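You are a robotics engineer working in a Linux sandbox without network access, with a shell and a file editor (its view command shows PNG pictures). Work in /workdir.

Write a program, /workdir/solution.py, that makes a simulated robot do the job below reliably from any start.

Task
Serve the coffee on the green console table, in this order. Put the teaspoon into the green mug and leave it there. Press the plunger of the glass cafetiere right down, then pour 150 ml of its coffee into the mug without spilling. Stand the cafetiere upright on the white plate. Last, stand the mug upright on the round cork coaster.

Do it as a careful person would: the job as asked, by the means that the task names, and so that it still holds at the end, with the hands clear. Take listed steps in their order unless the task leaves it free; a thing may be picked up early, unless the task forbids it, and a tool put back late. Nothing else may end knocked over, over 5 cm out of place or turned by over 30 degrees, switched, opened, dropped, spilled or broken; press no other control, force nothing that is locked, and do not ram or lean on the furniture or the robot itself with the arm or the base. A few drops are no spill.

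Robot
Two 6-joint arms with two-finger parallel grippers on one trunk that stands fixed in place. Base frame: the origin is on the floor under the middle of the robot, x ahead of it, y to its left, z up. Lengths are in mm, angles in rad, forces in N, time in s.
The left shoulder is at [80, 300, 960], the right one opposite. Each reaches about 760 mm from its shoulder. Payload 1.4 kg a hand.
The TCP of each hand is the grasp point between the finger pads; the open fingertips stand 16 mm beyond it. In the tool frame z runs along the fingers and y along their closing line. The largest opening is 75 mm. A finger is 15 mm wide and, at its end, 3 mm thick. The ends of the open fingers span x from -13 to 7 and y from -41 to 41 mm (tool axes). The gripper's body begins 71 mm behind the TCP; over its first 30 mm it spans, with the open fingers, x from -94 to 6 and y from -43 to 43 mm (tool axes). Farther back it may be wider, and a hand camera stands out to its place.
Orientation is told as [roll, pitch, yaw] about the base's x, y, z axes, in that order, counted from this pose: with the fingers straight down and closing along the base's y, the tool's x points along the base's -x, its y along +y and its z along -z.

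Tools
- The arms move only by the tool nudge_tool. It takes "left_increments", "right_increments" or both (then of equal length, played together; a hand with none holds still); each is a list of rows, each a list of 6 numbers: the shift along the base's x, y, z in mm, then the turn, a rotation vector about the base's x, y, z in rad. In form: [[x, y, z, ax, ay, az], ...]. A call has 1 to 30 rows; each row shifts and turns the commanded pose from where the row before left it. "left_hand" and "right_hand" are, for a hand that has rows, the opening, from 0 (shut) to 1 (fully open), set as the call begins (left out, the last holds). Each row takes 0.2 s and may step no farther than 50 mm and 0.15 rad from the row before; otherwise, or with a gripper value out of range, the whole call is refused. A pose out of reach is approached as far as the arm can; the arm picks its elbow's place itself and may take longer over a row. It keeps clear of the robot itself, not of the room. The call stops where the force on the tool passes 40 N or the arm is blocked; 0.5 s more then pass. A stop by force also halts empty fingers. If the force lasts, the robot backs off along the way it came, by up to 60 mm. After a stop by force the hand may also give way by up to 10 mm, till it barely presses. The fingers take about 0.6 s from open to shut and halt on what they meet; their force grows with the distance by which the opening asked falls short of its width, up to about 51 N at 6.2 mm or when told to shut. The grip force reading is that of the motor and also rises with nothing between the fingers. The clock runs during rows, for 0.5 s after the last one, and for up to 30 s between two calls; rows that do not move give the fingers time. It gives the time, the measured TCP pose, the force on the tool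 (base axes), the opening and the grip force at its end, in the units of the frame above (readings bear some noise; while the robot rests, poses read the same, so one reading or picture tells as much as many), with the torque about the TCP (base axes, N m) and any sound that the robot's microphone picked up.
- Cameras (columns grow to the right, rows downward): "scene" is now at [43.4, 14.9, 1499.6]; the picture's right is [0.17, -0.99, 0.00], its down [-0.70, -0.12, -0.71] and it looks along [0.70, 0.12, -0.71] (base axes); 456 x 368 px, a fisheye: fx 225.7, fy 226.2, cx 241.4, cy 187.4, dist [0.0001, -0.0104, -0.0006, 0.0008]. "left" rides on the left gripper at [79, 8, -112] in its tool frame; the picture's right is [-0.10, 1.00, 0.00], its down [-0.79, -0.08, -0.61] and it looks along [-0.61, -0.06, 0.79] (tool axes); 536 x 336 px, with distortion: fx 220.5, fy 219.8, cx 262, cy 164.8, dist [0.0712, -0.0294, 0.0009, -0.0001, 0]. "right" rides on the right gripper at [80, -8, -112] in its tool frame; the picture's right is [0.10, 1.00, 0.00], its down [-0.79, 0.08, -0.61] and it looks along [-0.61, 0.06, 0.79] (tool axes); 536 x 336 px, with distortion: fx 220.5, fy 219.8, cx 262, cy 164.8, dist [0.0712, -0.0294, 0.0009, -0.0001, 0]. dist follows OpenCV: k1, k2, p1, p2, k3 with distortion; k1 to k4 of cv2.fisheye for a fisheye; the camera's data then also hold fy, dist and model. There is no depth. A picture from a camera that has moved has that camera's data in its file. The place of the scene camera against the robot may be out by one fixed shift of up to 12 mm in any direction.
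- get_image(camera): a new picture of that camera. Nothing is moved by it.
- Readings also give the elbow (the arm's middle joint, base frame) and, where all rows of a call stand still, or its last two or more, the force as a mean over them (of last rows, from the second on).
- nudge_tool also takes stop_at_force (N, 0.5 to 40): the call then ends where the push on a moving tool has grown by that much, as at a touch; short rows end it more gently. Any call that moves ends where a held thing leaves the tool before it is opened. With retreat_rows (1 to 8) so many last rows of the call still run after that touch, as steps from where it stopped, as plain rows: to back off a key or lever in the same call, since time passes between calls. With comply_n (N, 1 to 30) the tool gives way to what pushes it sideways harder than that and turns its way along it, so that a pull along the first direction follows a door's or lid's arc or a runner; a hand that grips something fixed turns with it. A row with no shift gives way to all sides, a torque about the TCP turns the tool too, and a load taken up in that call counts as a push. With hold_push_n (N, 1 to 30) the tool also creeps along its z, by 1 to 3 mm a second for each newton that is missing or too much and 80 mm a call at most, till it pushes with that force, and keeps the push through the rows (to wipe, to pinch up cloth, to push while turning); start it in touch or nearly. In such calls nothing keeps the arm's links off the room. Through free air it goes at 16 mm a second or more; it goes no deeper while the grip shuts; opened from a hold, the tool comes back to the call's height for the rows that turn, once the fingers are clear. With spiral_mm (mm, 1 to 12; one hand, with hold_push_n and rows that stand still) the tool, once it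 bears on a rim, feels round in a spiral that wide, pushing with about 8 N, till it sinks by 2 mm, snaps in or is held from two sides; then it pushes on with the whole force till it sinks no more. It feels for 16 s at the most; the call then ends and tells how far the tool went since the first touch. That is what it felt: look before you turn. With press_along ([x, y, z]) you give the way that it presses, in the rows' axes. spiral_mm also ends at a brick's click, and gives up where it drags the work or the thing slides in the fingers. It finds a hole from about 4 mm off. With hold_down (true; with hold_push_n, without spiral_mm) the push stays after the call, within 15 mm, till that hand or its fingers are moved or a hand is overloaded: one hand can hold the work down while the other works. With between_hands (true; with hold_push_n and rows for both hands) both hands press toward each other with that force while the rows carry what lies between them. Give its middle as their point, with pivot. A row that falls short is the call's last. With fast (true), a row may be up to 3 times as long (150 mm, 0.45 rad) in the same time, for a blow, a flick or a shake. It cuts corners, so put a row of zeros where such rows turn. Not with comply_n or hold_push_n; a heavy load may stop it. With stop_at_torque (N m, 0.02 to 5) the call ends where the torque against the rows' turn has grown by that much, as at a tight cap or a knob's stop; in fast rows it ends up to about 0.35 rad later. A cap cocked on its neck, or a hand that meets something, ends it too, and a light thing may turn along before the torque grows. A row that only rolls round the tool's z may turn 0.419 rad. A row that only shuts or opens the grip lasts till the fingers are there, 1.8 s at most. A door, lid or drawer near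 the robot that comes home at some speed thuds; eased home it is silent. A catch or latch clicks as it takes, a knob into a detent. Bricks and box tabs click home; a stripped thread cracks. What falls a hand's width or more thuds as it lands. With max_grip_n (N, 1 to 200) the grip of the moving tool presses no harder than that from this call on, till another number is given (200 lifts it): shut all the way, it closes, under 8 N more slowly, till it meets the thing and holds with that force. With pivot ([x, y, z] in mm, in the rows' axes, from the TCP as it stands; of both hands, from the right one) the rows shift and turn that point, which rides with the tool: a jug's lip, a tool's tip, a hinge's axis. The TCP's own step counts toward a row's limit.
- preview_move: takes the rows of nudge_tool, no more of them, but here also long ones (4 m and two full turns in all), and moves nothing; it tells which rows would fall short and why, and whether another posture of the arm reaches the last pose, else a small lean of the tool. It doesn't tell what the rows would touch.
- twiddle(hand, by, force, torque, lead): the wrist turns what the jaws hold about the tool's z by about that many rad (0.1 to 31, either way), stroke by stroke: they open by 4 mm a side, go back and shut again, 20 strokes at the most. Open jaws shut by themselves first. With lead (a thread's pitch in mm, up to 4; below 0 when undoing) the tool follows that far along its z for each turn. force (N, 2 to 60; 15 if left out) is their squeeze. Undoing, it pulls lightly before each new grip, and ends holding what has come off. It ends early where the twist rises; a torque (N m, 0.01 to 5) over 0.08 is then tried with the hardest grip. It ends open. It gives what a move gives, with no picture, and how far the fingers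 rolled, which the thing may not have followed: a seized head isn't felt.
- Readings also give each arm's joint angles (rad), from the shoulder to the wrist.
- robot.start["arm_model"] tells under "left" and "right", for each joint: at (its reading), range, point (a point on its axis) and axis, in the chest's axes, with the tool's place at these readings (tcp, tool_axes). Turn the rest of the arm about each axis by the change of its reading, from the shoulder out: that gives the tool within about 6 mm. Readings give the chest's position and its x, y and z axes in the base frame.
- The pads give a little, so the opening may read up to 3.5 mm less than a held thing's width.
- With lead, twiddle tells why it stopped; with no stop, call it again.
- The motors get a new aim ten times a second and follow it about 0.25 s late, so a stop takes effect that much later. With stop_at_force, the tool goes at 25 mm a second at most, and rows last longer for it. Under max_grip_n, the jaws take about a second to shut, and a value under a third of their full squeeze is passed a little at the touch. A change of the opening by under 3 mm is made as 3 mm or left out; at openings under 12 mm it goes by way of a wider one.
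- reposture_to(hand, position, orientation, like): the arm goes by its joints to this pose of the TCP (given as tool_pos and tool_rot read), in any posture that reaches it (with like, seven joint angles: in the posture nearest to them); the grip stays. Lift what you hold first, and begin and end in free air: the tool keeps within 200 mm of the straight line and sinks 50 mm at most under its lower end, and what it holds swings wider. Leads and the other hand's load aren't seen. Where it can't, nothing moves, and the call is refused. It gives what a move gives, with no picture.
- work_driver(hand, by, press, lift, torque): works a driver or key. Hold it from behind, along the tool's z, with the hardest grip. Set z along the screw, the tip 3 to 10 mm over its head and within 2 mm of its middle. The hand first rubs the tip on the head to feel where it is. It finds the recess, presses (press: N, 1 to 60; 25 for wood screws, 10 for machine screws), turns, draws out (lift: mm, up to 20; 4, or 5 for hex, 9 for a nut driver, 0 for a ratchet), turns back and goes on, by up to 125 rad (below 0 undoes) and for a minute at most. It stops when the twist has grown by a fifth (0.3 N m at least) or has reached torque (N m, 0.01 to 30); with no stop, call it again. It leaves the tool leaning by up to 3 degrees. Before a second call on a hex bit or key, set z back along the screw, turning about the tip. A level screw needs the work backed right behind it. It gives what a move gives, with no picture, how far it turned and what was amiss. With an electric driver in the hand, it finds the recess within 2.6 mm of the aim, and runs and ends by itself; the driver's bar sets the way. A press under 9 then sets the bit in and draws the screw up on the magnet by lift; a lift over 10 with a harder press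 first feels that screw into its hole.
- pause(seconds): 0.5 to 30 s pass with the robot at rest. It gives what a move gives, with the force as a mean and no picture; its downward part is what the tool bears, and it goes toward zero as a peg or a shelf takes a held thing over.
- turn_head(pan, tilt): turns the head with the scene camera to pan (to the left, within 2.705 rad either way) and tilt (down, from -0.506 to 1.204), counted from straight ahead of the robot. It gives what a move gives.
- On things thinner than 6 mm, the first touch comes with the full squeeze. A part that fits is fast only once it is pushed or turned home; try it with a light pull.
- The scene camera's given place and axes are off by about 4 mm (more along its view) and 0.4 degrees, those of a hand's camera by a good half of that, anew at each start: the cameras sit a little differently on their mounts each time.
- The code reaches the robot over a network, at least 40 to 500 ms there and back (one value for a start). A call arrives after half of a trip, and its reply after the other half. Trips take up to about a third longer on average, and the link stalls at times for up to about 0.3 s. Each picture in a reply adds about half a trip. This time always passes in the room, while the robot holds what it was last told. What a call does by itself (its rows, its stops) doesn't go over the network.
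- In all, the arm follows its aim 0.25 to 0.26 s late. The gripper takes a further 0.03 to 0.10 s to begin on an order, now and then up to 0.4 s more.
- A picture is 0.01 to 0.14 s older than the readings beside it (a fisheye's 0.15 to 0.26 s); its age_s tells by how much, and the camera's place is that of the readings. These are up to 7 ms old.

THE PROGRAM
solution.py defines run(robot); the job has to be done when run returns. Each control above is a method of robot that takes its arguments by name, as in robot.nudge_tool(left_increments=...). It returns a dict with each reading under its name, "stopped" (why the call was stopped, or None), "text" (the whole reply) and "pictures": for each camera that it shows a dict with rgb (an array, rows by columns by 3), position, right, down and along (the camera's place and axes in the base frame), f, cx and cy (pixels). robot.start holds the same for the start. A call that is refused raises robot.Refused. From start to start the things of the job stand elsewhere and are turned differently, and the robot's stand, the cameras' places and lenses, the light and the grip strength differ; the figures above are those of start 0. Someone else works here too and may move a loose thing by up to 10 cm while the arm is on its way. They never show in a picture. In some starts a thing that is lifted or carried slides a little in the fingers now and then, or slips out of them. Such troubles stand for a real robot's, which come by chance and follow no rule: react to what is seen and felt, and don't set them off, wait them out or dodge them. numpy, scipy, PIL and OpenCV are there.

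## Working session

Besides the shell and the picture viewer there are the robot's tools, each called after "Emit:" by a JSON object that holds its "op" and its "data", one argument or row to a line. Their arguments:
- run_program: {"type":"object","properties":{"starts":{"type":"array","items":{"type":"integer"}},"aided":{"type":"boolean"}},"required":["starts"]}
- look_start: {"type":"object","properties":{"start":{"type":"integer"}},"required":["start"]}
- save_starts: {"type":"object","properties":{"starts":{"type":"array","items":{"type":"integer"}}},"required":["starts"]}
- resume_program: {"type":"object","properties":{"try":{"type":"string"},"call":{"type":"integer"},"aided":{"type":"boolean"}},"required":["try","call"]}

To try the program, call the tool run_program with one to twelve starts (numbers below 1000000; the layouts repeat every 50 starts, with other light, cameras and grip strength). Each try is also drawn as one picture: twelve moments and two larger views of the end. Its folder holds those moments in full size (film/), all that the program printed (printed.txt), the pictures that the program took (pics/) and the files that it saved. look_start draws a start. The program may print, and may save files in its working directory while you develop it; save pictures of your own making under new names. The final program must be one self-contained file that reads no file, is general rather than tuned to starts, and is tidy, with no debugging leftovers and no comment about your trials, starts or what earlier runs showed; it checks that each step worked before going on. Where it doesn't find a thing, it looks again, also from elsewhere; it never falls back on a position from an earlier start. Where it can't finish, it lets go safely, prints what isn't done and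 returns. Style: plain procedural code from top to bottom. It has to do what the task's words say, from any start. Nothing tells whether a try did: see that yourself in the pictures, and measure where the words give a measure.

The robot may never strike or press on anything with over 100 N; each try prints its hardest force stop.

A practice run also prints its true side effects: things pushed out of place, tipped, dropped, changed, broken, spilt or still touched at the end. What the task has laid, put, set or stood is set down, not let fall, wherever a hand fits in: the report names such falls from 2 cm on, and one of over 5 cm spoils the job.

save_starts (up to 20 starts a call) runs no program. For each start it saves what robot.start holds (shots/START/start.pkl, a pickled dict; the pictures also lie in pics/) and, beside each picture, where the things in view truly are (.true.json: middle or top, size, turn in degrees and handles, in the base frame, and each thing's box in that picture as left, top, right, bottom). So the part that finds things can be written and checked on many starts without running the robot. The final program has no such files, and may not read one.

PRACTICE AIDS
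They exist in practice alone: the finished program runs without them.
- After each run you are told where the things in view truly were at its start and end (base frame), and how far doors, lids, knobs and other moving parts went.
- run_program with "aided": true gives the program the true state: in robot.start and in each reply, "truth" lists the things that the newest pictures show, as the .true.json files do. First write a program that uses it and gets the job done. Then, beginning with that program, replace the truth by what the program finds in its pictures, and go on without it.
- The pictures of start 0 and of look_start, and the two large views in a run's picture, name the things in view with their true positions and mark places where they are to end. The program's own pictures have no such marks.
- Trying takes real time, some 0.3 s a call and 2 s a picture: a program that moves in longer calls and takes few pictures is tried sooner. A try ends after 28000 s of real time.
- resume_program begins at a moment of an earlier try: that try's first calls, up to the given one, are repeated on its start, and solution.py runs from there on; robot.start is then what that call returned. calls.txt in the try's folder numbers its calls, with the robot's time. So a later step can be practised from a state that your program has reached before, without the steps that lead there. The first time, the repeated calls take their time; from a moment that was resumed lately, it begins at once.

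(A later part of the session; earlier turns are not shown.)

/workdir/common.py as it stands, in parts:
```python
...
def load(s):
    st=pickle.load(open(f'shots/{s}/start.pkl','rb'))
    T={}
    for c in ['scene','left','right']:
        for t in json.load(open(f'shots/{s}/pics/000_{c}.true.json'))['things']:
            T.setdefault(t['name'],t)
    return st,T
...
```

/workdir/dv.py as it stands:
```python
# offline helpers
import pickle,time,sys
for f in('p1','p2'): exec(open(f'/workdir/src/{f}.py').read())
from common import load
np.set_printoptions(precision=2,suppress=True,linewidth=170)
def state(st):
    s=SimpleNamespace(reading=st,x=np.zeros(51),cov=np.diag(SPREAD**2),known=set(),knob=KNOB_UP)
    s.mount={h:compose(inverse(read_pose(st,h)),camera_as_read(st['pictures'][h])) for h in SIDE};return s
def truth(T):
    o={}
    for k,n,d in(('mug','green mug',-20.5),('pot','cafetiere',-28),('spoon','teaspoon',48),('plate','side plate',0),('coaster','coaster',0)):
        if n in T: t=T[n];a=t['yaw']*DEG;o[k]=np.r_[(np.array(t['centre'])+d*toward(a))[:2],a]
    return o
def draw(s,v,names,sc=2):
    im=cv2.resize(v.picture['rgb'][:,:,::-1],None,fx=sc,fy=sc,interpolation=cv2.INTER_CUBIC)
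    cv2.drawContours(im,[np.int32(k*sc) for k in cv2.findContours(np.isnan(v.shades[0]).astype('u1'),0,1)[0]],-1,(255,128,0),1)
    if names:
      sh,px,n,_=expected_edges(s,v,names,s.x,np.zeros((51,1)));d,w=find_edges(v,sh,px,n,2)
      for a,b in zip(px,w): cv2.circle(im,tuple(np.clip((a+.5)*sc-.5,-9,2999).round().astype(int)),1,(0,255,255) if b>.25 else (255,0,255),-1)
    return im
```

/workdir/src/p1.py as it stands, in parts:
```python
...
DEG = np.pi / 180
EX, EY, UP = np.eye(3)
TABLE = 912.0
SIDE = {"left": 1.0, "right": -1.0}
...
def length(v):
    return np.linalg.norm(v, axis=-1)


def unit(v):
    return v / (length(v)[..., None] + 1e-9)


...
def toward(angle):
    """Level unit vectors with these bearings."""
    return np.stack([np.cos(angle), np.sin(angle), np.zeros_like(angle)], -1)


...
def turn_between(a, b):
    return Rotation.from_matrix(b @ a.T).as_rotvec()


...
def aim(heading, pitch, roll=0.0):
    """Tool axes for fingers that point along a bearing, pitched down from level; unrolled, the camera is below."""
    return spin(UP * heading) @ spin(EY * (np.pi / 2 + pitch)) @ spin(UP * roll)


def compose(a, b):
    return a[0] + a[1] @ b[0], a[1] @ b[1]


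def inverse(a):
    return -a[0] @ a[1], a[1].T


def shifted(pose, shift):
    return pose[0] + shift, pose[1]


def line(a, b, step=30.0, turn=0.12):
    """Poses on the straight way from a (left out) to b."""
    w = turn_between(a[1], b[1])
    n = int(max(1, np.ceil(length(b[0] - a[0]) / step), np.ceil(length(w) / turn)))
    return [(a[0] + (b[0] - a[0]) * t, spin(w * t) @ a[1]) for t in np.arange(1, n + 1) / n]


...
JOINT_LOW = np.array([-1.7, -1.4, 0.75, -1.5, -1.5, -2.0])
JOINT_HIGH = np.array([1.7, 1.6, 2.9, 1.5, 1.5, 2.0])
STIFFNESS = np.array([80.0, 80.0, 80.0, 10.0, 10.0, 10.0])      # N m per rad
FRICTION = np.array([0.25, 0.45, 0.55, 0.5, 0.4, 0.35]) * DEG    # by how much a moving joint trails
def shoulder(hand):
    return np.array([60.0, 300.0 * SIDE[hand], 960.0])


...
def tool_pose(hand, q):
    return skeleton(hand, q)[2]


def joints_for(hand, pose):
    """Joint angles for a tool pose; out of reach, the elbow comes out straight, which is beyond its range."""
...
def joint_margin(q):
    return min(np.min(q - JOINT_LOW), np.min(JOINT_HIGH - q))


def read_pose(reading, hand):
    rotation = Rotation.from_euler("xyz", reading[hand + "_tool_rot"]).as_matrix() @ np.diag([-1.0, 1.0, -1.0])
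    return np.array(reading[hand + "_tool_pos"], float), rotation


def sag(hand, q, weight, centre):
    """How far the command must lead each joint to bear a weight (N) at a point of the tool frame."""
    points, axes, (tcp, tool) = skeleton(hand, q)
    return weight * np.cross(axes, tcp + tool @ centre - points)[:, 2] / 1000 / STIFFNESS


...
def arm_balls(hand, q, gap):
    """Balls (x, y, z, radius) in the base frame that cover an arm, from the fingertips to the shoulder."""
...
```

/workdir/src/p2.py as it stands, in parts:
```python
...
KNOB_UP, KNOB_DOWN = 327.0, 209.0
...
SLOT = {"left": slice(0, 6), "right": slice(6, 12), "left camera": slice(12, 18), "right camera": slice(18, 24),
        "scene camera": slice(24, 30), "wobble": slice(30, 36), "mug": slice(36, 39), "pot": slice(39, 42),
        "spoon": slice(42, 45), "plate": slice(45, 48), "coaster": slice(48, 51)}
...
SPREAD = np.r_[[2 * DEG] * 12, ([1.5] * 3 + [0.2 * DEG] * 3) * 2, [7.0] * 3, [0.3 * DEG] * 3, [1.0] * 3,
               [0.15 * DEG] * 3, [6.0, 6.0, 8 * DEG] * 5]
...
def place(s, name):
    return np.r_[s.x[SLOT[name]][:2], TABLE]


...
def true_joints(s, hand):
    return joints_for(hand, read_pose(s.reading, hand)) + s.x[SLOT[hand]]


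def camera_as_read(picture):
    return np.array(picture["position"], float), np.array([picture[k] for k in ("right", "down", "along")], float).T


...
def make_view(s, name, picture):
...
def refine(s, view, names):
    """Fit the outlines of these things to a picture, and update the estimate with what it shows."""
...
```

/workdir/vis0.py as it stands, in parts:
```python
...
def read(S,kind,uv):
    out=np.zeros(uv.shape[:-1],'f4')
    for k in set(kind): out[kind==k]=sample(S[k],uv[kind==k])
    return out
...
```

```bash
cd /workdir; cat > src/p3.py <<'E'


# ---------------------------------------------------------------- moving
# The joints are soft and read with an offset, so each command is the wanted pose plus leads for the offsets, the
# friction, the load, and a trim that is learnt from where the arm comes to rest.

def true_pose(s, hand):
    return tool_pose(hand, true_joints(s, hand))


def finger_gap(s, hand):
    return s.reading[hand + "_finger_gap"]


def follow(s, hand, poses, weights=None, **options):
    """Lead the tool through poses, bearing the given weight at each. Gives the reason if the arm was stopped."""
    arm, rows, anchor = s.arm[hand], [], true_joints(s, hand)
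    for pose, weight in zip(poses, [arm.weight] * len(poses) if weights is None else weights):
        q = joints_for(hand, pose)
        moves = np.abs(q - anchor) > 0.12 * DEG
        arm.way, anchor = np.where(moves, np.sign(q - anchor), arm.way), np.where(moves, q, anchor)
        q = q - s.x[SLOT[hand]] + arm.trim + FRICTION * arm.way + sag(hand, q, weight, arm.centre)
        for command in line(arm.command, tool_pose(hand, np.clip(q, JOINT_LOW - LEEWAY, JOINT_HIGH + LEEWAY)), 49, 0.149):
            rows.append(np.r_[command[0] - arm.command[0], turn_between(arm.command[1], command[1])].tolist())
            arm.command = command
        arm.goal, arm.weight = pose, weight
    for first in range(0, len(rows), 30):
        s.reading = s.robot.nudge_tool(**{hand + "_increments": rows[first:first + 30]}, **options)
        if s.reading["stopped"]:
            arm.command, arm.goal = read_pose(s.reading, hand), true_pose(s, hand)
            arm.trim, arm.way = np.zeros(6), np.zeros(6)
            return s.reading["stopped"]
    return None


def slide(s, hand, goal, step=20.0, turn=0.1, **options):
    """Move the tool straight to a pose."""
    return follow(s, hand, line(s.arm[hand].goal, goal, step, turn), **options)


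def pose_error(s, hand):
    """How far the tool is from its goal: mm, with a degree counting as two."""
    now, goal = true_pose(s, hand), s.arm[hand].goal
    return max(length(now[0] - goal[0]), 2 * length(turn_between(now[1], goal[1])) / DEG)


def settle(s, hand, tolerance=2.0, tries=3):
    """Trim the command until the tool, free of contact, rests at its goal."""
    arm = s.arm[hand]
    for _ in range(tries):
        if pose_error(s, hand) < tolerance:
            break
        arm.trim = arm.trim + 0.8 * np.clip(joints_for(hand, arm.goal) - true_joints(s, hand), -0.05, 0.05)
        follow(s, hand, [arm.goal])


def set_fingers(s, hand, gap):
    """Open the fingers to a gap in mm, or shut them with 0, and give the gap that they reach."""
    s.reading = s.robot.nudge_tool(**{hand + "_increments": [[0.0] * 6] * 3, hand + "_hand": gap / 75.0})
    return finger_gap(s, hand)


def cylinders(name, spot, knob=KNOB_UP):
    """Upright cylinders (x, y, radius, top) that cover a thing standing at a spot (x, y, yaw)."""
    parts = {"mug": [(0, 43, 100), (55, 10, 92), (74, 10, 88)], "plate": [(0, 100, 20)], "coaster": [(0, 50, 6)],
             "pot": [(0, 52, 192), (0, 13, knob + 12), (62, 9, 144), (78, 9, 144), (93, 9, 142)], "spoon": []}[name]
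    return [(*(spot[:2] + out * toward(spot[2])[:2]), radius, TABLE + top) for out, radius, top in parts]


def obstacles(s, ignore=()):
    found = [(0.0, 0.0, 110.0, 1600.0)]         # the robot's own trunk and head
    for name in sorted(s.known - set(ignore)):
        found += cylinders(name, s.x[SLOT[name]], s.knob)
    if s.spoon_in_mug and "mug" in s.known - set(ignore):
        found.append((*place(s, "mug")[:2], 60.0, TABLE + 135))
    return np.array(found)


def room_around(balls, solids):
    """The least distance from balls to upright cylinders."""
    sideways = length(balls[:, None, :2] - solids[:, :2]) - solids[:, 2]
    above = balls[:, None, 2] - solids[:, 3]
    distance = np.hypot(np.maximum(sideways, 0), np.maximum(above, 0)) + np.minimum(np.maximum(sideways, above), 0)
    return np.min(distance - balls[:, 3:])


def room_between(a, b):
    return np.min(length(a[:, None, :3] - b[:, :3]) - a[:, 3:] - b[:, 3])


def other_hand(hand):
    return "right" if hand == "left" else "left"


def balls_now(s, hand):
    return arm_balls(hand, true_joints(s, hand), finger_gap(s, hand))


def clearance(s, hand, q, solids, other, gap=40.0):
    """The least room between an arm, with what it carries, and the table, the solids and the other arm."""
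    tcp, tool = tool_pose(hand, q)
    carried = s.arm[hand].balls
    balls = np.vstack([arm_balls(hand, q, gap), np.c_[tcp + carried[:, :3] @ tool.T, carried[:, 3]]])
    over_table = balls[balls[:, 0] + balls[:, 3] > 300]
    return min(room_around(balls, solids), room_between(balls, other),
               np.min(over_table[:, 2] - over_table[:, 3] - TABLE, initial=500))


def travel(s, hand, goal, gap=None):
    """Go to a pose through free air, by way of raised and drawn-in poses where the direct way is not clear."""
    solids, other = obstacles(s), balls_now(s, other_hand(hand))
    width = max(finger_gap(s, hand), gap or 0)

    def stopovers(pose):
        inward = unit((shoulder(hand) - pose[0]) * [1, 1, 0])
        found = [joints_for(hand, shifted(pose, back * inward + rise * UP))
                 for back, rise in ((0, 0), (0, 60), (60, 30), (50, 130), (130, 60), (130, 180), (220, 120))]
        return found[:1] + [q for q in found[1:] if joint_margin(q) > 0]

    def between(a, b):
        change = np.abs(b - a)
        n = int(max(1, np.ceil(max(change[:3].sum() / 0.09, change[3:].sum() / 0.14))))
        return [a + (b - a) * t for t in np.arange(1, n + 1) / n]

    starts, ends = stopovers(true_pose(s, hand)), stopovers(goal)
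    at_ends = [clearance(s, hand, q[0], solids, other, width) for q in (starts, ends)]
    best = (-np.inf, [])
    for a, b in sorted(product(range(len(starts)), range(len(ends))), key=sum):
        way = between(starts[0], starts[a]) * (a > 0) + between(starts[a], ends[b]) + between(ends[b], ends[0]) * (b > 0)
        steps = np.arange(1, len(way) + 1)
        wanted = np.minimum(45, np.minimum(at_ends[0] - 4 + 6 * steps, at_ends[1] - 4 + 6 * (len(way) - steps)))
        spare = min(clearance(s, hand, q, solids, other, width) - room for q, room in zip(way, wanted))
        if spare > best[0]:
            best = (spare, way)
        if spare > -3:
            break
    opening = {} if gap is None else {hand + "_hand": gap / 75.0}
    return follow(s, hand, [tool_pose(hand, q) for q in best[1]], **opening)


def rest_pose(hand):
    """Out of the scene camera's way, with the hand's camera facing the table."""
    return np.array([300.0, 440.0 * SIDE[hand], 1150.0]), aim(-32 * DEG * SIDE[hand], 45 * DEG)
E
sed -i 's/^STIFFNESS = /LEEWAY = np.array([0.1, 0.1, 0.35, 0.03, 0.03, 0.05])         # of the commands beyond that range\nSTIFFNESS = /' src/p1.py
cat > src/collect.py <<'E'
import pickle
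def run(robot):
    st=robot.start
    s=SimpleNamespace(robot=robot,reading=st,x=np.zeros(51),cov=np.diag(SPREAD**2),known=set(),knob=KNOB_UP,spoon_in_mug=False)
    s.mount={h:compose(inverse(read_pose(st,h)),camera_as_read(st['pictures'][h])) for h in SIDE}
    s.arm={h:SimpleNamespace(command=read_pose(st,h),goal=read_pose(st,h),trim=np.zeros(6),way=np.zeros(6),weight=0.,centre=np.zeros(3),balls=np.zeros((0,4))) for h in SIDE}
    log=[];f=open('log.txt','w')
    def look(c):
        r=robot.get_image(camera=c);log.append((c,r['pictures'][c],{k:v for k,v in s.reading.items() if k!='pictures'}))
    def rep(h,why): print(h,why,(true_pose(s,h)[0]-s.arm[h].goal[0]).round(1),(turn_between(s.arm[h].goal[1],true_pose(s,h)[1])/DEG).round(1),s.reading['time'],file=f)
    for h in SIDE:
        p=s.arm[h].goal[0]
        rep(h,slide(s,h,(np.array([p[0]-15,p[1],max(p[2],1020)]),aim(0,72*DEG)),30))
        rep(h,travel(s,h,rest_pose(h),0))
    s.reading=robot.turn_head(pan=0.,tilt=.8)
    for c in('scene','left','right'): look(c)
    for h in SIDE:
        rep(h,travel(s,h,(np.array([320,130*SIDE[h],1130.]),aim(5*DEG*SIDE[h],48*DEG,0))));settle(s,h);rep(h,'s');look(h);look('scene')
        rep(h,travel(s,h,(np.array([430,330*SIDE[h],1130.]),aim(-55*DEG*SIDE[h],45*DEG,0))));look(h)
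        rep(h,travel(s,h,rest_pose(h),0))
    pickle.dump((log,st),open('log.pkl','wb'))
E
cat src/p1.py src/p2.py src/p3.py src/collect.py > solution.py; python - <<'E'
exec(open('/workdir/solution.py').read())
for h in SIDE:
  for P in(rest_pose(h),(np.array([320,130*SIDE[h],1130.]),aim(5*DEG*SIDE[h],48*DEG,0)),(np.array([430,330*SIDE[h],1130.]),aim(-55*DEG*SIDE[h],45*DEG,0)),(np.array([285,300*SIDE[h],1020.]),aim(0,72*DEG))):
    q=joints_for(h,P);print(q.round(2),joint_margin(q),length(tool_pose(h,q)[0]-P[0]))
E
```

```text
[0.84 0.05 1.14 1.79 0.77 1.33] -0.2872183275884943 1.2710574864626038e-13
[-0.77 -0.09  1.39  1.31 -0.53 -0.71] 0.18766347530124938 8.526512829121202e-14
[0.3  0.32 0.9  1.62 0.74 1.15] -0.12332124216982998 0.0
[ 0.   -0.29  1.9   1.21 -0.    0.  ] 0.288063329394044 0.0
[-0.84  0.05  1.14  1.79 -0.77 -1.33] -0.2872183275884943 1.2710574864626038e-13
[ 0.77 -0.09  1.39  1.31  0.53  0.71] 0.18766347530124938 8.526512829121202e-14
[-0.3   0.32  0.9   1.62 -0.74 -1.15] -0.12332124216982998 0.0
[ 0.   -0.29  1.9   1.21 -0.    0.  ] 0.288063329394044 0.0
```

```bash
cd /workdir; python - <<'E'
exec(open('/workdir/solution.py').read())
np.set_printoptions(precision=2,suppress=True,linewidth=170)
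h='left'
for P in[(300,440,1100,-25,35),(300,440,1080,-25,40),(280,420,1080,-25,38),(320,430,1100,-28,35),(300,400,1090,-25,40),(330,440,1090,-30,38),(300,430,1120,-28,30),(430,330,1110,-45,38),(420,300,1110,-45,40),(400,380,1100,-45,35)]:
    P=(np.array(P[:3],float),aim(P[3]*DEG,P[4]*DEG));q=joints_for(h,P);c=P[0]+P[1]@[79,8,-112];print(P[0],q,round(joint_margin(q),2),c.round(),[ (np.arctan2(c[2]-930,length((c-t)[:2]))/DEG).round() for t in([450,300,0],[600,100,0],[500,-300,0])])
E
```

```text
[ 300.  440. 1100.] [ 0.93 -0.17  1.65  1.38  0.93  1.22] 0.12 [ 179.  505. 1100.] [np.float64(27.0), np.float64(16.0), np.float64(11.0)]
[ 300.  440. 1080.] [ 0.88 -0.18  1.7   1.33  0.84  1.19] 0.17 [ 180.  505. 1091.] [np.float64(25.0), np.float64(15.0), np.float64(11.0)]
[ 280.  420. 1080.] [ 0.92 -0.28  1.79  1.36  0.88  1.23] 0.14 [ 159.  485. 1087.] [np.float64(24.0), np.float64(15.0), np.float64(10.0)]
[ 320.  430. 1100.] [ 0.84 -0.15  1.63  1.33  0.92  1.17] 0.17 [ 203.  501. 1100.] [np.float64(28.0), np.float64(17.0), np.float64(11.0)]
[ 300.  400. 1090.] [ 0.76 -0.31  1.77  1.27  0.79  1.02] 0.23 [ 180.  465. 1101.] [np.float64(28.0), np.float64(17.0), np.float64(12.0)]
[ 330.  440. 1090.] [ 0.82 -0.07  1.58  1.35  0.87  1.21] 0.15 [ 215.  515. 1097.] [np.float64(28.0), np.float64(16.0), np.float64(11.0)]
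[ 300.  430. 1120.] [ 0.96 -0.16  1.59  1.49  1.03  1.32] 0.01 [ 183.  501. 1108.] [np.float64(28.0), np.float64(17.0), np.float64(12.0)]
[ 430.  330. 1110.] [0.34 0.08 1.37 1.18 0.79 0.91] 0.32 [ 339.  432. 1117.] [np.float64(47.0), np.float64(24.0), np.float64(14.0)]
[ 420.  300. 1110.] [0.24 0.01 1.44 1.14 0.71 0.81] 0.36 [ 329.  402. 1121.] [np.float64(50.0), np.float64(25.0), np.float64(15.0)]
[ 400.  380. 1100.] [0.54 0.08 1.41 1.32 0.92 1.17] 0.18 [ 309.  483. 1100.] [np.float64(36.0), np.float64(19.0), np.float64(12.0)]
```

```bash
cd /workdir; sed -i 's/return np.array(\[300.0, 440.0 \* SIDE\[hand\], 1150.0\]), aim(-32 \* DEG \* SIDE\[hand\], 45 \* DEG)/return np.array([310.0, 410.0 * SIDE[hand], 1100.0]), aim(-25 * DEG * SIDE[hand], 38 * DEG)/' src/p3.py
sed -i 's/np.array(\[320,130\*SIDE\[h\],1130.\])/np.array([320,130*SIDE[h],1150.])/; s/np.array(\[430,330\*SIDE\[h\],1130.\]),aim(-55\*DEG\*SIDE\[h\],45\*DEG,0)/np.array([420,320*SIDE[h],1130.]),aim(-45*DEG*SIDE[h],40*DEG,0)/' src/collect.py
cat src/p1.py src/p2.py src/p3.py src/collect.py > solution.py; python - <<'E'
exec(open('/workdir/solution.py').read())
h='left'
for P in(rest_pose(h),(np.array([320,130*SIDE[h],1150.]),aim(5*DEG*SIDE[h],48*DEG,0)),(np.array([420,320*SIDE[h],1130.]),aim(-45*DEG*SIDE[h],40*DEG,0))): print(joint_margin(joints_for(h,P)))
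E
```

```text
0.22607280613734315
0.09795451119332221
0.21486480293648902
```

Emit:
{"op": "run_program", "data": {
  "starts": [1,4,10,14,21,31,40,43]
}}

```text
start 1: the program ran to its end; ended at 43 s after 20 calls; force stops 0; side effects: none; picture: runs/020_start1/film.png
truly, at the start (base frame, mm): teaspoon middle [443.0, 44.0, 919.0], turned -87.0 degrees; green mug middle [586.0, 8.0, 962.0], turned -5.0 degrees; cafetiere plunger middle [526.0, -127.0, 1115.0], slid to 0.2 (shut 0.0, open 118.0); cafetiere middle [552.0, -136.0, 996.0], turned -19.0 degrees; side plate middle [488.0, -342.0, 922.0], turned -163.0 degrees; coaster middle [537.0, 172.0, 915.0], turned 107.0 degrees; middle console drawer middle [547.0, -190.0, 808.0], slid to 0.0 (shut 0.0, open 270.0); left console drawer middle [547.0, 126.0, 808.0], slid to 0.0 (shut 0.0, open 270.0); tongs middle [592.0, -145.0, 802.0], turned -180.0 degrees; cafetiere lid middle [526.0, -127.0, 1094.0], turned -19.0 degrees; right console drawer middle [547.0, -507.0, 808.0], slid to 0.0 (shut 0.0, open 270.0); colander middle [590.0, 145.0, 604.0], turned -145.0 degrees; mixing bowl middle [590.0, 145.0, 578.0], turned -180.0 degrees
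truly, at the end (base frame, mm): teaspoon middle [443.0, 44.0, 919.0], turned -87.0 degrees; green mug middle [586.0, 8.0, 962.0], turned -5.0 degrees; cafetiere plunger middle [526.0, -127.0, 1115.0], slid to 0.2 (shut 0.0, open 118.0); cafetiere middle [552.0, -136.0, 996.0], turned -19.0 degrees; side plate middle [488.0, -342.0, 922.0], turned -163.0 degrees; coaster middle [537.0, 172.0, 915.0], turned 107.0 degrees; cafetiere lid middle [526.0, -127.0, 1094.0], turned -19.0 degrees; right console drawer middle [547.0, -507.0, 808.0], slid to 0.0 (shut 0.0, open 270.0); blender dial middle [641.0, -618.0, 986.0], turned to 0.0 degrees (shut 0.0, open 90.0); black cookbook middle [732.0, -450.0, 1058.0], turned -180.0 degrees; red cookbook middle [734.0, -410.0, 1051.0], turned -180.0 degrees; grey cookbook middle [730.0, -490.0, 1054.0], turned -180.0 degrees; white cookbook middle [737.0, -376.0, 1041.0], turned -180.0 degrees; middle console drawer middle [547.0, -190.0, 808.0], slid to 0.0 (shut 0.0, open 270.0); cream cookbook middle [738.0, -349.0, 1039.0], turned -180.0 degrees
truly, parts that move: cafetiere plunger slides from 0 (shut) to 118 (open) mm: 0.2 at the start, 0.2 to 0.2 on the way, 0.2 at the end; middle console drawer slides from 0 (shut) to 270 (open) mm: 0 at the start, 0 to 0 on the way, 0 at the end; left console drawer slides from 0 (shut) to 270 (open) mm: 0 at the start, 0 to 0 on the way, 0 at the end; right console drawer slides from 0 (shut) to 270 (open) mm: 0 at the start, 0 to 0 on the way, 0 at the end; blender dial turns from 0 (shut) to 90 (open) degrees: 0 at the start, 0 to 0 on the way, 0 at the end

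start 4: the program ran to its end; ended at 48 s after 20 calls; force stops 0; side effects: none; picture: runs/020_start4/film.png
truly, at the start (base frame, mm): teaspoon middle [462.0, 20.0, 919.0], turned -97.0 degrees; green mug middle [573.0, 134.0, 962.0], turned -97.0 degrees; cafetiere plunger middle [550.0, -14.0, 1115.0], slid to 0.2 (shut 0.0, open 118.0); cafetiere middle [578.0, -17.0, 996.0], turned -5.0 degrees; side plate middle [560.0, -200.0, 922.0], turned -180.0 degrees; coaster middle [592.0, 299.0, 915.0], turned -95.0 degrees; left console drawer middle [597.0, 226.0, 808.0], slid to 0.0 (shut 0.0, open 270.0); right console drawer middle [597.0, -407.0, 808.0], slid to 0.0 (shut 0.0, open 270.0); fork middle [648.0, 227.0, 798.0], turned -180.0 degrees; middle console drawer middle [597.0, -90.0, 808.0], slid to 0.0 (shut 0.0, open 270.0); cafetiere lid middle [550.0, -14.0, 1094.0], turned -5.0 degrees; colander middle [640.0, 245.0, 604.0], turned -145.0 degrees
truly, at the end (base frame, mm): teaspoon middle [462.0, 20.0, 919.0], turned -97.0 degrees; green mug middle [573.0, 134.0, 962.0], turned -97.0 degrees; cafetiere plunger middle [550.0, -14.0, 1115.0], slid to 0.2 (shut 0.0, open 118.0); cafetiere middle [578.0, -17.0, 996.0], turned -5.0 degrees; side plate middle [560.0, -200.0, 922.0], turned -180.0 degrees; coaster middle [592.0, 299.0, 915.0], turned -95.0 degrees; right console drawer middle [597.0, -407.0, 808.0], slid to 0.0 (shut 0.0, open 270.0); blender dial middle [691.0, -518.0, 986.0], turned to 0.0 degrees (shut 0.0, open 90.0); left console drawer middle [597.0, 226.0, 808.0], slid to 0.0 (shut 0.0, open 270.0)
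truly, parts that move: cafetiere plunger slides from 0 (shut) to 118 (open) mm: 0.2 at the start, 0.2 to 0.2 on the way, 0.2 at the end; left console drawer slides from 0 (shut) to 270 (open) mm: 0 at the start, 0 to 0 on the way, 0 at the end; right console drawer slides from 0 (shut) to 270 (open) mm: 0 at the start, 0 to 0 on the way, 0 at the end; middle console drawer slides from 0 (shut) to 270 (open) mm: 0 at the start, 0 to 0 on the way, 0 at the end; blender dial turns from 0 (shut) to 90 (open) degrees: 0 at the start, 0 to 0 on the way, 0 at the end

start 10: the program ran to its end; ended at 46 s after 21 calls; force stops 0; side effects: none; picture: runs/020_start10/film.png
truly, at the start (base frame, mm): teaspoon middle [395.0, 107.0, 919.0], turned -180.0 degrees; green mug middle [545.0, 106.0, 962.0], turned 63.0 degrees; cafetiere plunger middle [434.0, -54.0, 1115.0], slid to 0.2 (shut 0.0, open 118.0); cafetiere middle [406.0, -57.0, 996.0], turned -173.0 degrees; side plate middle [415.0, -339.0, 922.0], turned -90.0 degrees; coaster middle [426.0, 343.0, 915.0], turned -6.0 degrees; left console drawer middle [497.0, 176.0, 808.0], slid to 0.0 (shut 0.0, open 270.0); right console drawer middle [497.0, -457.0, 808.0], slid to 0.0 (shut 0.0, open 270.0); blender dial middle [591.0, -568.0, 986.0], turned to 0.0 degrees (shut 0.0, open 90.0); cafetiere lid middle [434.0, -54.0, 1094.0], turned -173.0 degrees; grey cookbook middle [680.0, -440.0, 1054.0], turned -180.0 degrees; black cookbook middle [682.0, -400.0, 1058.0], turned -180.0 degrees
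truly, at the end (base frame, mm): teaspoon middle [395.0, 107.0, 919.0], turned -180.0 degrees; green mug middle [545.0, 106.0, 962.0], turned 63.0 degrees; cafetiere plunger middle [434.0, -54.0, 1115.0], slid to 0.2 (shut 0.0, open 118.0); cafetiere middle [406.0, -57.0, 996.0], turned -173.0 degrees; side plate middle [415.0, -339.0, 922.0], turned -90.0 degrees; coaster middle [426.0, 343.0, 915.0], turned -6.0 degrees; blender dial middle [591.0, -568.0, 986.0], turned to 0.0 degrees (shut 0.0, open 90.0); right console drawer middle [497.0, -457.0, 808.0], slid to 0.0 (shut 0.0, open 270.0); cafetiere lid middle [434.0, -54.0, 1094.0], turned -173.0 degrees; black cookbook middle [682.0, -400.0, 1058.0], turned -180.0 degrees; grey cookbook middle [680.0, -440.0, 1054.0], turned -180.0 degrees; red cookbook middle [684.0, -360.0, 1051.0], turned -180.0 degrees; white cookbook middle [687.0, -326.0, 1041.0], turned -180.0 degrees; cream cookbook middle [688.0, -299.0, 1039.0], turned -180.0 degrees; left console drawer middle [497.0, 176.0, 808.0], slid to 0.0 (shut 0.0, open 270.0); blender jug middle [660.0, -574.0, 1195.0], turned -168.0 degrees
truly, parts that move: cafetiere plunger slides from 0 (shut) to 118 (open) mm: 0.2 at the start, 0.2 to 0.2 on the way, 0.2 at the end; left console drawer slides from 0 (shut) to 270 (open) mm: 0 at the start, 0 to 0 on the way, 0 at the end; right console drawer slides from 0 (shut) to 270 (open) mm: 0 at the start, 0 to 0 on the way, 0 at the end; blender dial turns from 0 (shut) to 90 (open) degrees: 0 at the start, 0 to 0 on the way, 0 at the end; middle console drawer slides from 0 (shut) to 270 (open) mm: 0 at the start, 0 to 0 on the way, 0 at the end

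start 14: the program ran to its end; ended at 43 s after 20 calls; force stops 0; side effects: none; picture: runs/020_start14/film.png
truly, at the start (base frame, mm): teaspoon middle [480.0, 30.0, 919.0], turned -90.0 degrees; green mug middle [595.0, 57.0, 962.0], turned 154.0 degrees; cafetiere plunger middle [670.0, -102.0, 1115.0], slid to 0.2 (shut 0.0, open 118.0); cafetiere middle [643.0, -98.0, 996.0], turned 172.0 degrees; side plate middle [549.0, -342.0, 922.0], turned -177.0 degrees; coaster middle [603.0, 272.0, 915.0], turned -27.0 degrees; middle console drawer middle [597.0, -190.0, 808.0], slid to 0.0 (shut 0.0, open 270.0); left console drawer middle [597.0, 126.0, 808.0], slid to 0.0 (shut 0.0, open 270.0); right console drawer middle [597.0, -507.0, 808.0], slid to 0.0 (shut 0.0, open 270.0)
truly, at the end (base frame, mm): teaspoon middle [480.0, 30.0, 919.0], turned -90.0 degrees; green mug middle [595.0, 57.0, 962.0], turned 154.0 degrees; cafetiere plunger middle [670.0, -102.0, 1115.0], slid to 0.2 (shut 0.0, open 118.0); cafetiere middle [643.0, -98.0, 996.0], turned 172.0 degrees; side plate middle [549.0, -342.0, 922.0], turned -177.0 degrees; coaster middle [603.0, 272.0, 915.0], turned -27.0 degrees; right console drawer middle [597.0, -507.0, 808.0], slid to 0.0 (shut 0.0, open 270.0); blender dial middle [691.0, -618.0, 986.0], turned to 0.0 degrees (shut 0.0, open 90.0)
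truly, parts that move: cafetiere plunger slides from 0 (shut) to 118 (open) mm: 0.2 at the start, 0.2 to 0.2 on the way, 0.2 at the end; middle console drawer slides from 0 (shut) to 270 (open) mm: 0 at the start, 0 to 0 on the way, 0 at the end; left console drawer slides from 0 (shut) to 270 (open) mm: 0 at the start, 0 to 0 on the way, 0 at the end; right console drawer slides from 0 (shut) to 270 (open) mm: 0 at the start, 0 to 0 on the way, 0 at the end; blender dial turns from 0 (shut) to 90 (open) degrees: 0 at the start, 0 to 0 on the way, 0 at the end

start 21: the program ran to its end; ended at 41 s after 20 calls; force stops 0; side effects: none; picture: runs/020_start21/film.png
truly, at the start (base frame, mm): teaspoon middle [491.0, 168.0, 919.0], turned 87.0 degrees; green mug middle [576.0, 114.0, 962.0], turned -97.0 degrees; cafetiere plunger middle [629.0, -17.0, 1115.0], slid to 0.2 (shut 0.0, open 118.0); cafetiere middle [657.0, -17.0, 996.0], turned 0.0 degrees; side plate middle [542.0, -344.0, 922.0], turned -99.0 degrees; coaster middle [520.0, 378.0, 915.0], turned 175.0 degrees; left console drawer middle [597.0, 226.0, 808.0], slid to 0.0 (shut 0.0, open 270.0); right console drawer middle [597.0, -407.0, 808.0], slid to 0.0 (shut 0.0, open 270.0); fork middle [648.0, 227.0, 798.0], turned -180.0 degrees; middle console drawer middle [597.0, -90.0, 808.0], slid to 0.0 (shut 0.0, open 270.0); colander middle [640.0, 245.0, 604.0], turned -145.0 degrees
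truly, at the end (base frame, mm): teaspoon middle [491.0, 168.0, 919.0], turned 87.0 degrees; green mug middle [576.0, 114.0, 962.0], turned -97.0 degrees; cafetiere plunger middle [629.0, -17.0, 1115.0], slid to 0.2 (shut 0.0, open 118.0); cafetiere middle [657.0, -17.0, 996.0], turned 0.0 degrees; side plate middle [542.0, -344.0, 922.0], turned -99.0 degrees; coaster middle [520.0, 378.0, 915.0], turned 175.0 degrees; right console drawer middle [597.0, -407.0, 808.0], slid to 0.0 (shut 0.0, open 270.0); blender dial middle [691.0, -518.0, 986.0], turned to 0.0 degrees (shut 0.0, open 90.0); left console drawer middle [597.0, 226.0, 808.0], slid to 0.0 (shut 0.0, open 270.0)
truly, parts that move: cafetiere plunger slides from 0 (shut) to 118 (open) mm: 0.2 at the start, 0.2 to 0.2 on the way, 0.2 at the end; left console drawer slides from 0 (shut) to 270 (open) mm: 0 at the start, 0 to 0 on the way, 0 at the end; right console drawer slides from 0 (shut) to 270 (open) mm: 0 at the start, 0 to 0 on the way, 0 at the end; middle console drawer slides from 0 (shut) to 270 (open) mm: 0 at the start, 0 to 0 on the way, 0 at the end; blender dial turns from 0 (shut) to 90 (open) degrees: 0 at the start, 0 to 0 on the way, 0 at the end

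start 31: the program ran to its end; ended at 41 s after 20 calls; force stops 0; side effects: none; picture: runs/020_start31/film.png
truly, at the start (base frame, mm): teaspoon middle [493.0, 129.0, 919.0], turned -91.0 degrees; green mug middle [609.0, 107.0, 962.0], turned -168.0 degrees; cafetiere plunger middle [532.0, -75.0, 1115.0], slid to 0.2 (shut 0.0, open 118.0); cafetiere middle [504.0, -78.0, 996.0], turned -173.0 degrees; side plate middle [546.0, -275.0, 922.0], turned 7.0 degrees; coaster middle [628.0, 390.0, 915.0], turned -4.0 degrees; left console drawer middle [597.0, 176.0, 808.0], slid to 0.0 (shut 0.0, open 270.0); right console drawer middle [597.0, -457.0, 808.0], slid to 0.0 (shut 0.0, open 270.0); middle console drawer middle [597.0, -140.0, 808.0], slid to 0.0 (shut 0.0, open 270.0); cafetiere lid middle [532.0, -75.0, 1094.0], turned -173.0 degrees
truly, at the end (base frame, mm): teaspoon middle [493.0, 129.0, 919.0], turned -91.0 degrees; green mug middle [609.0, 107.0, 962.0], turned -168.0 degrees; cafetiere plunger middle [532.0, -75.0, 1115.0], slid to 0.2 (shut 0.0, open 118.0); cafetiere middle [504.0, -78.0, 996.0], turned -173.0 degrees; side plate middle [546.0, -275.0, 922.0], turned 7.0 degrees; coaster middle [628.0, 390.0, 915.0], turned -4.0 degrees; cafetiere lid middle [532.0, -75.0, 1094.0], turned -173.0 degrees; right console drawer middle [597.0, -457.0, 808.0], slid to 0.0 (shut 0.0, open 270.0); blender dial middle [691.0, -568.0, 986.0], turned to 0.0 degrees (shut 0.0, open 90.0)
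truly, parts that move: cafetiere plunger slides from 0 (shut) to 118 (open) mm: 0.2 at the start, 0.2 to 0.2 on the way, 0.2 at the end; left console drawer slides from 0 (shut) to 270 (open) mm: 0 at the start, 0 to 0 on the way, 0 at the end; right console drawer slides from 0 (shut) to 270 (open) mm: 0 at the start, 0 to 0 on the way, 0 at the end; middle console drawer slides from 0 (shut) to 270 (open) mm: 0 at the start, 0 to 0 on the way, 0 at the end; blender dial turns from 0 (shut) to 90 (open) degrees: 0 at the start, 0 to 0 on the way, 0 at the end

start 40: the program ran to its end; ended at 40 s after 20 calls; force stops 0; side effects: none; picture: runs/020_start40/film.png
truly, at the start (base frame, mm): teaspoon middle [456.0, 200.0, 919.0], turned -96.0 degrees; green mug middle [570.0, 220.0, 962.0], turned 0.0 degrees; cafetiere plunger middle [620.0, 98.0, 1115.0], slid to 0.2 (shut 0.0, open 118.0); cafetiere middle [598.0, 81.0, 996.0], turned -141.0 degrees; side plate middle [510.0, -150.0, 922.0], turned -180.0 degrees; coaster middle [627.0, 350.0, 915.0], turned -16.0 degrees; coaster middle [528.0, -357.0, 790.0], turned -180.0 degrees; left console drawer middle [547.0, 276.0, 808.0], slid to 0.0 (shut 0.0, open 270.0); right console drawer middle [547.0, -357.0, 808.0], slid to 0.0 (shut 0.0, open 270.0); fork middle [598.0, 277.0, 798.0], turned -180.0 degrees; middle console drawer middle [547.0, -40.0, 808.0], slid to 0.0 (shut 0.0, open 270.0); blender dial middle [641.0, -468.0, 986.0], turned to 0.0 degrees (shut 0.0, open 90.0); colander middle [590.0, 295.0, 604.0], turned -145.0 degrees; mixing bowl middle [590.0, 295.0, 578.0], turned -180.0 degrees; cafetiere lid middle [620.0, 98.0, 1094.0], turned -141.0 degrees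; black saucepan middle [632.0, -327.0, 564.0], turned -20.0 degrees
truly, at the end (base frame, mm): teaspoon middle [456.0, 200.0, 919.0], turned -96.0 degrees; green mug middle [570.0, 220.0, 962.0], turned 0.0 degrees; cafetiere plunger middle [620.0, 98.0, 1115.0], slid to 0.2 (shut 0.0, open 118.0); cafetiere middle [598.0, 81.0, 996.0], turned -141.0 degrees; side plate middle [510.0, -150.0, 922.0], turned -180.0 degrees; coaster middle [627.0, 350.0, 915.0], turned -16.0 degrees; blender dial middle [641.0, -468.0, 986.0], turned to 0.0 degrees (shut 0.0, open 90.0); right console drawer middle [547.0, -357.0, 808.0], slid to 0.0 (shut 0.0, open 270.0); left console drawer middle [547.0, 276.0, 808.0], slid to 0.0 (shut 0.0, open 270.0); grey cookbook middle [730.0, -340.0, 1054.0], turned -180.0 degrees; blender jug middle [710.0, -474.0, 1195.0], turned -168.0 degrees; blender rotor middle [738.0, -468.0, 1099.0], turned to -0.0 degrees (shut 0.0, open 360.0); black cookbook middle [732.0, -300.0, 1058.0], turned -180.0 degrees; blender middle [738.0, -468.0, 1000.0], turned -90.0 degrees; cafetiere lid middle [620.0, 98.0, 1094.0], turned -141.0 degrees; red cookbook middle [734.0, -260.0, 1051.0], turned -180.0 degrees
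truly, parts that move: cafetiere plunger slides from 0 (shut) to 118 (open) mm: 0.2 at the start, 0.2 to 0.2 on the way, 0.2 at the end; left console drawer slides from 0 (shut) to 270 (open) mm: 0 at the start, 0 to 0 on the way, 0 at the end; right console drawer slides from 0 (shut) to 270 (open) mm: 0 at the start, 0 to 0 on the way, 0 at the end; middle console drawer slides from 0 (shut) to 270 (open) mm: 0 at the start, 0 to 0 on the way, 0 at the end; blender dial turns from 0 (shut) to 90 (open) degrees: 0 at the start, 0 to 0 on the way, 0 at the end; blender rotor turns from 0 (shut) to 360 (open) degrees: -0 at the start, -0 to -0 on the way, -0 at the end

start 43: the program ran to its end; ended at 45 s after 20 calls; force stops 0; side effects: none; picture: runs/020_start43/film.png
truly, at the start (base frame, mm): teaspoon middle [599.0, 56.0, 919.0], turned 13.0 degrees; green mug middle [539.0, 183.0, 962.0], turned 81.0 degrees; cafetiere plunger middle [531.0, -96.0, 1115.0], slid to 0.2 (shut 0.0, open 118.0); cafetiere middle [512.0, -116.0, 996.0], turned -134.0 degrees; side plate middle [528.0, -365.0, 922.0], turned -92.0 degrees; coaster middle [706.0, 266.0, 915.0], turned 167.0 degrees; middle console drawer middle [597.0, -190.0, 808.0], slid to 0.0 (shut 0.0, open 270.0); left console drawer middle [597.0, 126.0, 808.0], slid to 0.0 (shut 0.0, open 270.0); right console drawer middle [597.0, -507.0, 808.0], slid to 0.0 (shut 0.0, open 270.0); cafetiere lid middle [531.0, -96.0, 1094.0], turned -134.0 degrees
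truly, at the end (base frame, mm): teaspoon middle [599.0, 56.0, 919.0], turned 13.0 degrees; green mug middle [539.0, 183.0, 962.0], turned 81.0 degrees; cafetiere plunger middle [531.0, -96.0, 1115.0], slid to 0.2 (shut 0.0, open 118.0); cafetiere middle [512.0, -116.0, 996.0], turned -134.0 degrees; side plate middle [528.0, -365.0, 922.0], turned -92.0 degrees; coaster middle [706.0, 266.0, 915.0], turned 167.0 degrees; cafetiere lid middle [531.0, -96.0, 1094.0], turned -134.0 degrees; right console drawer middle [597.0, -507.0, 808.0], slid to 0.0 (shut 0.0, open 270.0); blender dial middle [691.0, -618.0, 986.0], turned to 0.0 degrees (shut 0.0, open 90.0)
truly, parts that move: cafetiere plunger slides from 0 (shut) to 118 (open) mm: 0.2 at the start, 0.2 to 0.2 on the way, 0.2 at the end; middle console drawer slides from 0 (shut) to 270 (open) mm: 0 at the start, 0 to 0 on the way, 0 at the end; left console drawer slides from 0 (shut) to 270 (open) mm: 0 at the start, 0 to 0 on the way, 0 at the end; right console drawer slides from 0 (shut) to 270 (open) mm: 0 at the start, 0 to 0 on the way, 0 at the end; blender dial turns from 0 (shut) to 90 (open) degrees: 0 at the start, 0 to 0 on the way, 0 at the end
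```

```bash
cd /workdir; cat runs/020_start1/log.txt; cat >> dv.py <<'E'
def logs(i,run='020'):
    log,st=pickle.load(open(f'/workdir/runs/{run}_start{i}/log.pkl','rb'));return log,st,truth(load(i%50)[1])
E
cat > t.py <<'E'
from dv import *
ims=[]
log,st,tr=logs(4);s=state(st)
for k in THINGS: s.x[SLOT[k]]=tr[k];s.known.add(k)
for c,pic,r in log:
    s.reading=r;v=make_view(s,c,pic);refine(s,v,THINGS);im=draw(s,v,THINGS,1.15);ims.append(np.pad(im,((0,424-im.shape[0]),(0,617-im.shape[1]),(0,0))))
cv2.imwrite('v/a.png',np.vstack([np.hstack(ims[i:i+3]) for i in(0,3,6)]))
E
python t.py
```

```text
left None [ 0.5 -0.3  1.7] [-0.2 -0.2  0.2] 1.6
left None [-0.1  0.5 -1. ] [-0.4  0.3  0.1] 5.1
right None [0.1 0.1 0.8] [-0.  -0.1 -0.2] 6.7
right None [-2.8  0.3  3.4] [-0.7 -0.6  0. ] 10.6
left None [-0.6  0.4 -0.6] [ 0.1  0.3 -0.3] 18.4
left s [-0.6  0.4 -0.6] [ 0.1  0.3 -0.3] 18.4
left None [ 0.8  1.3 -1. ] [-0.1  0.1  0. ] 23.9
left None [0.7 0.9 0.1] [ 0.3 -0.2  0.1] 27.5
right None [ 0.7 -0.3 -0.1] [-0.2  0.1  0. ] 33.3
right s [ 0.7 -0.3 -0.1] [-0.2  0.1  0. ] 33.3
right None [-1.8 -0.5 -5. ] [ 0.1  0.8 -0.2] 38.8
right None [ 0.1 -0.7  0.7] [-0.3 -0.3  0.1] 42.5
```

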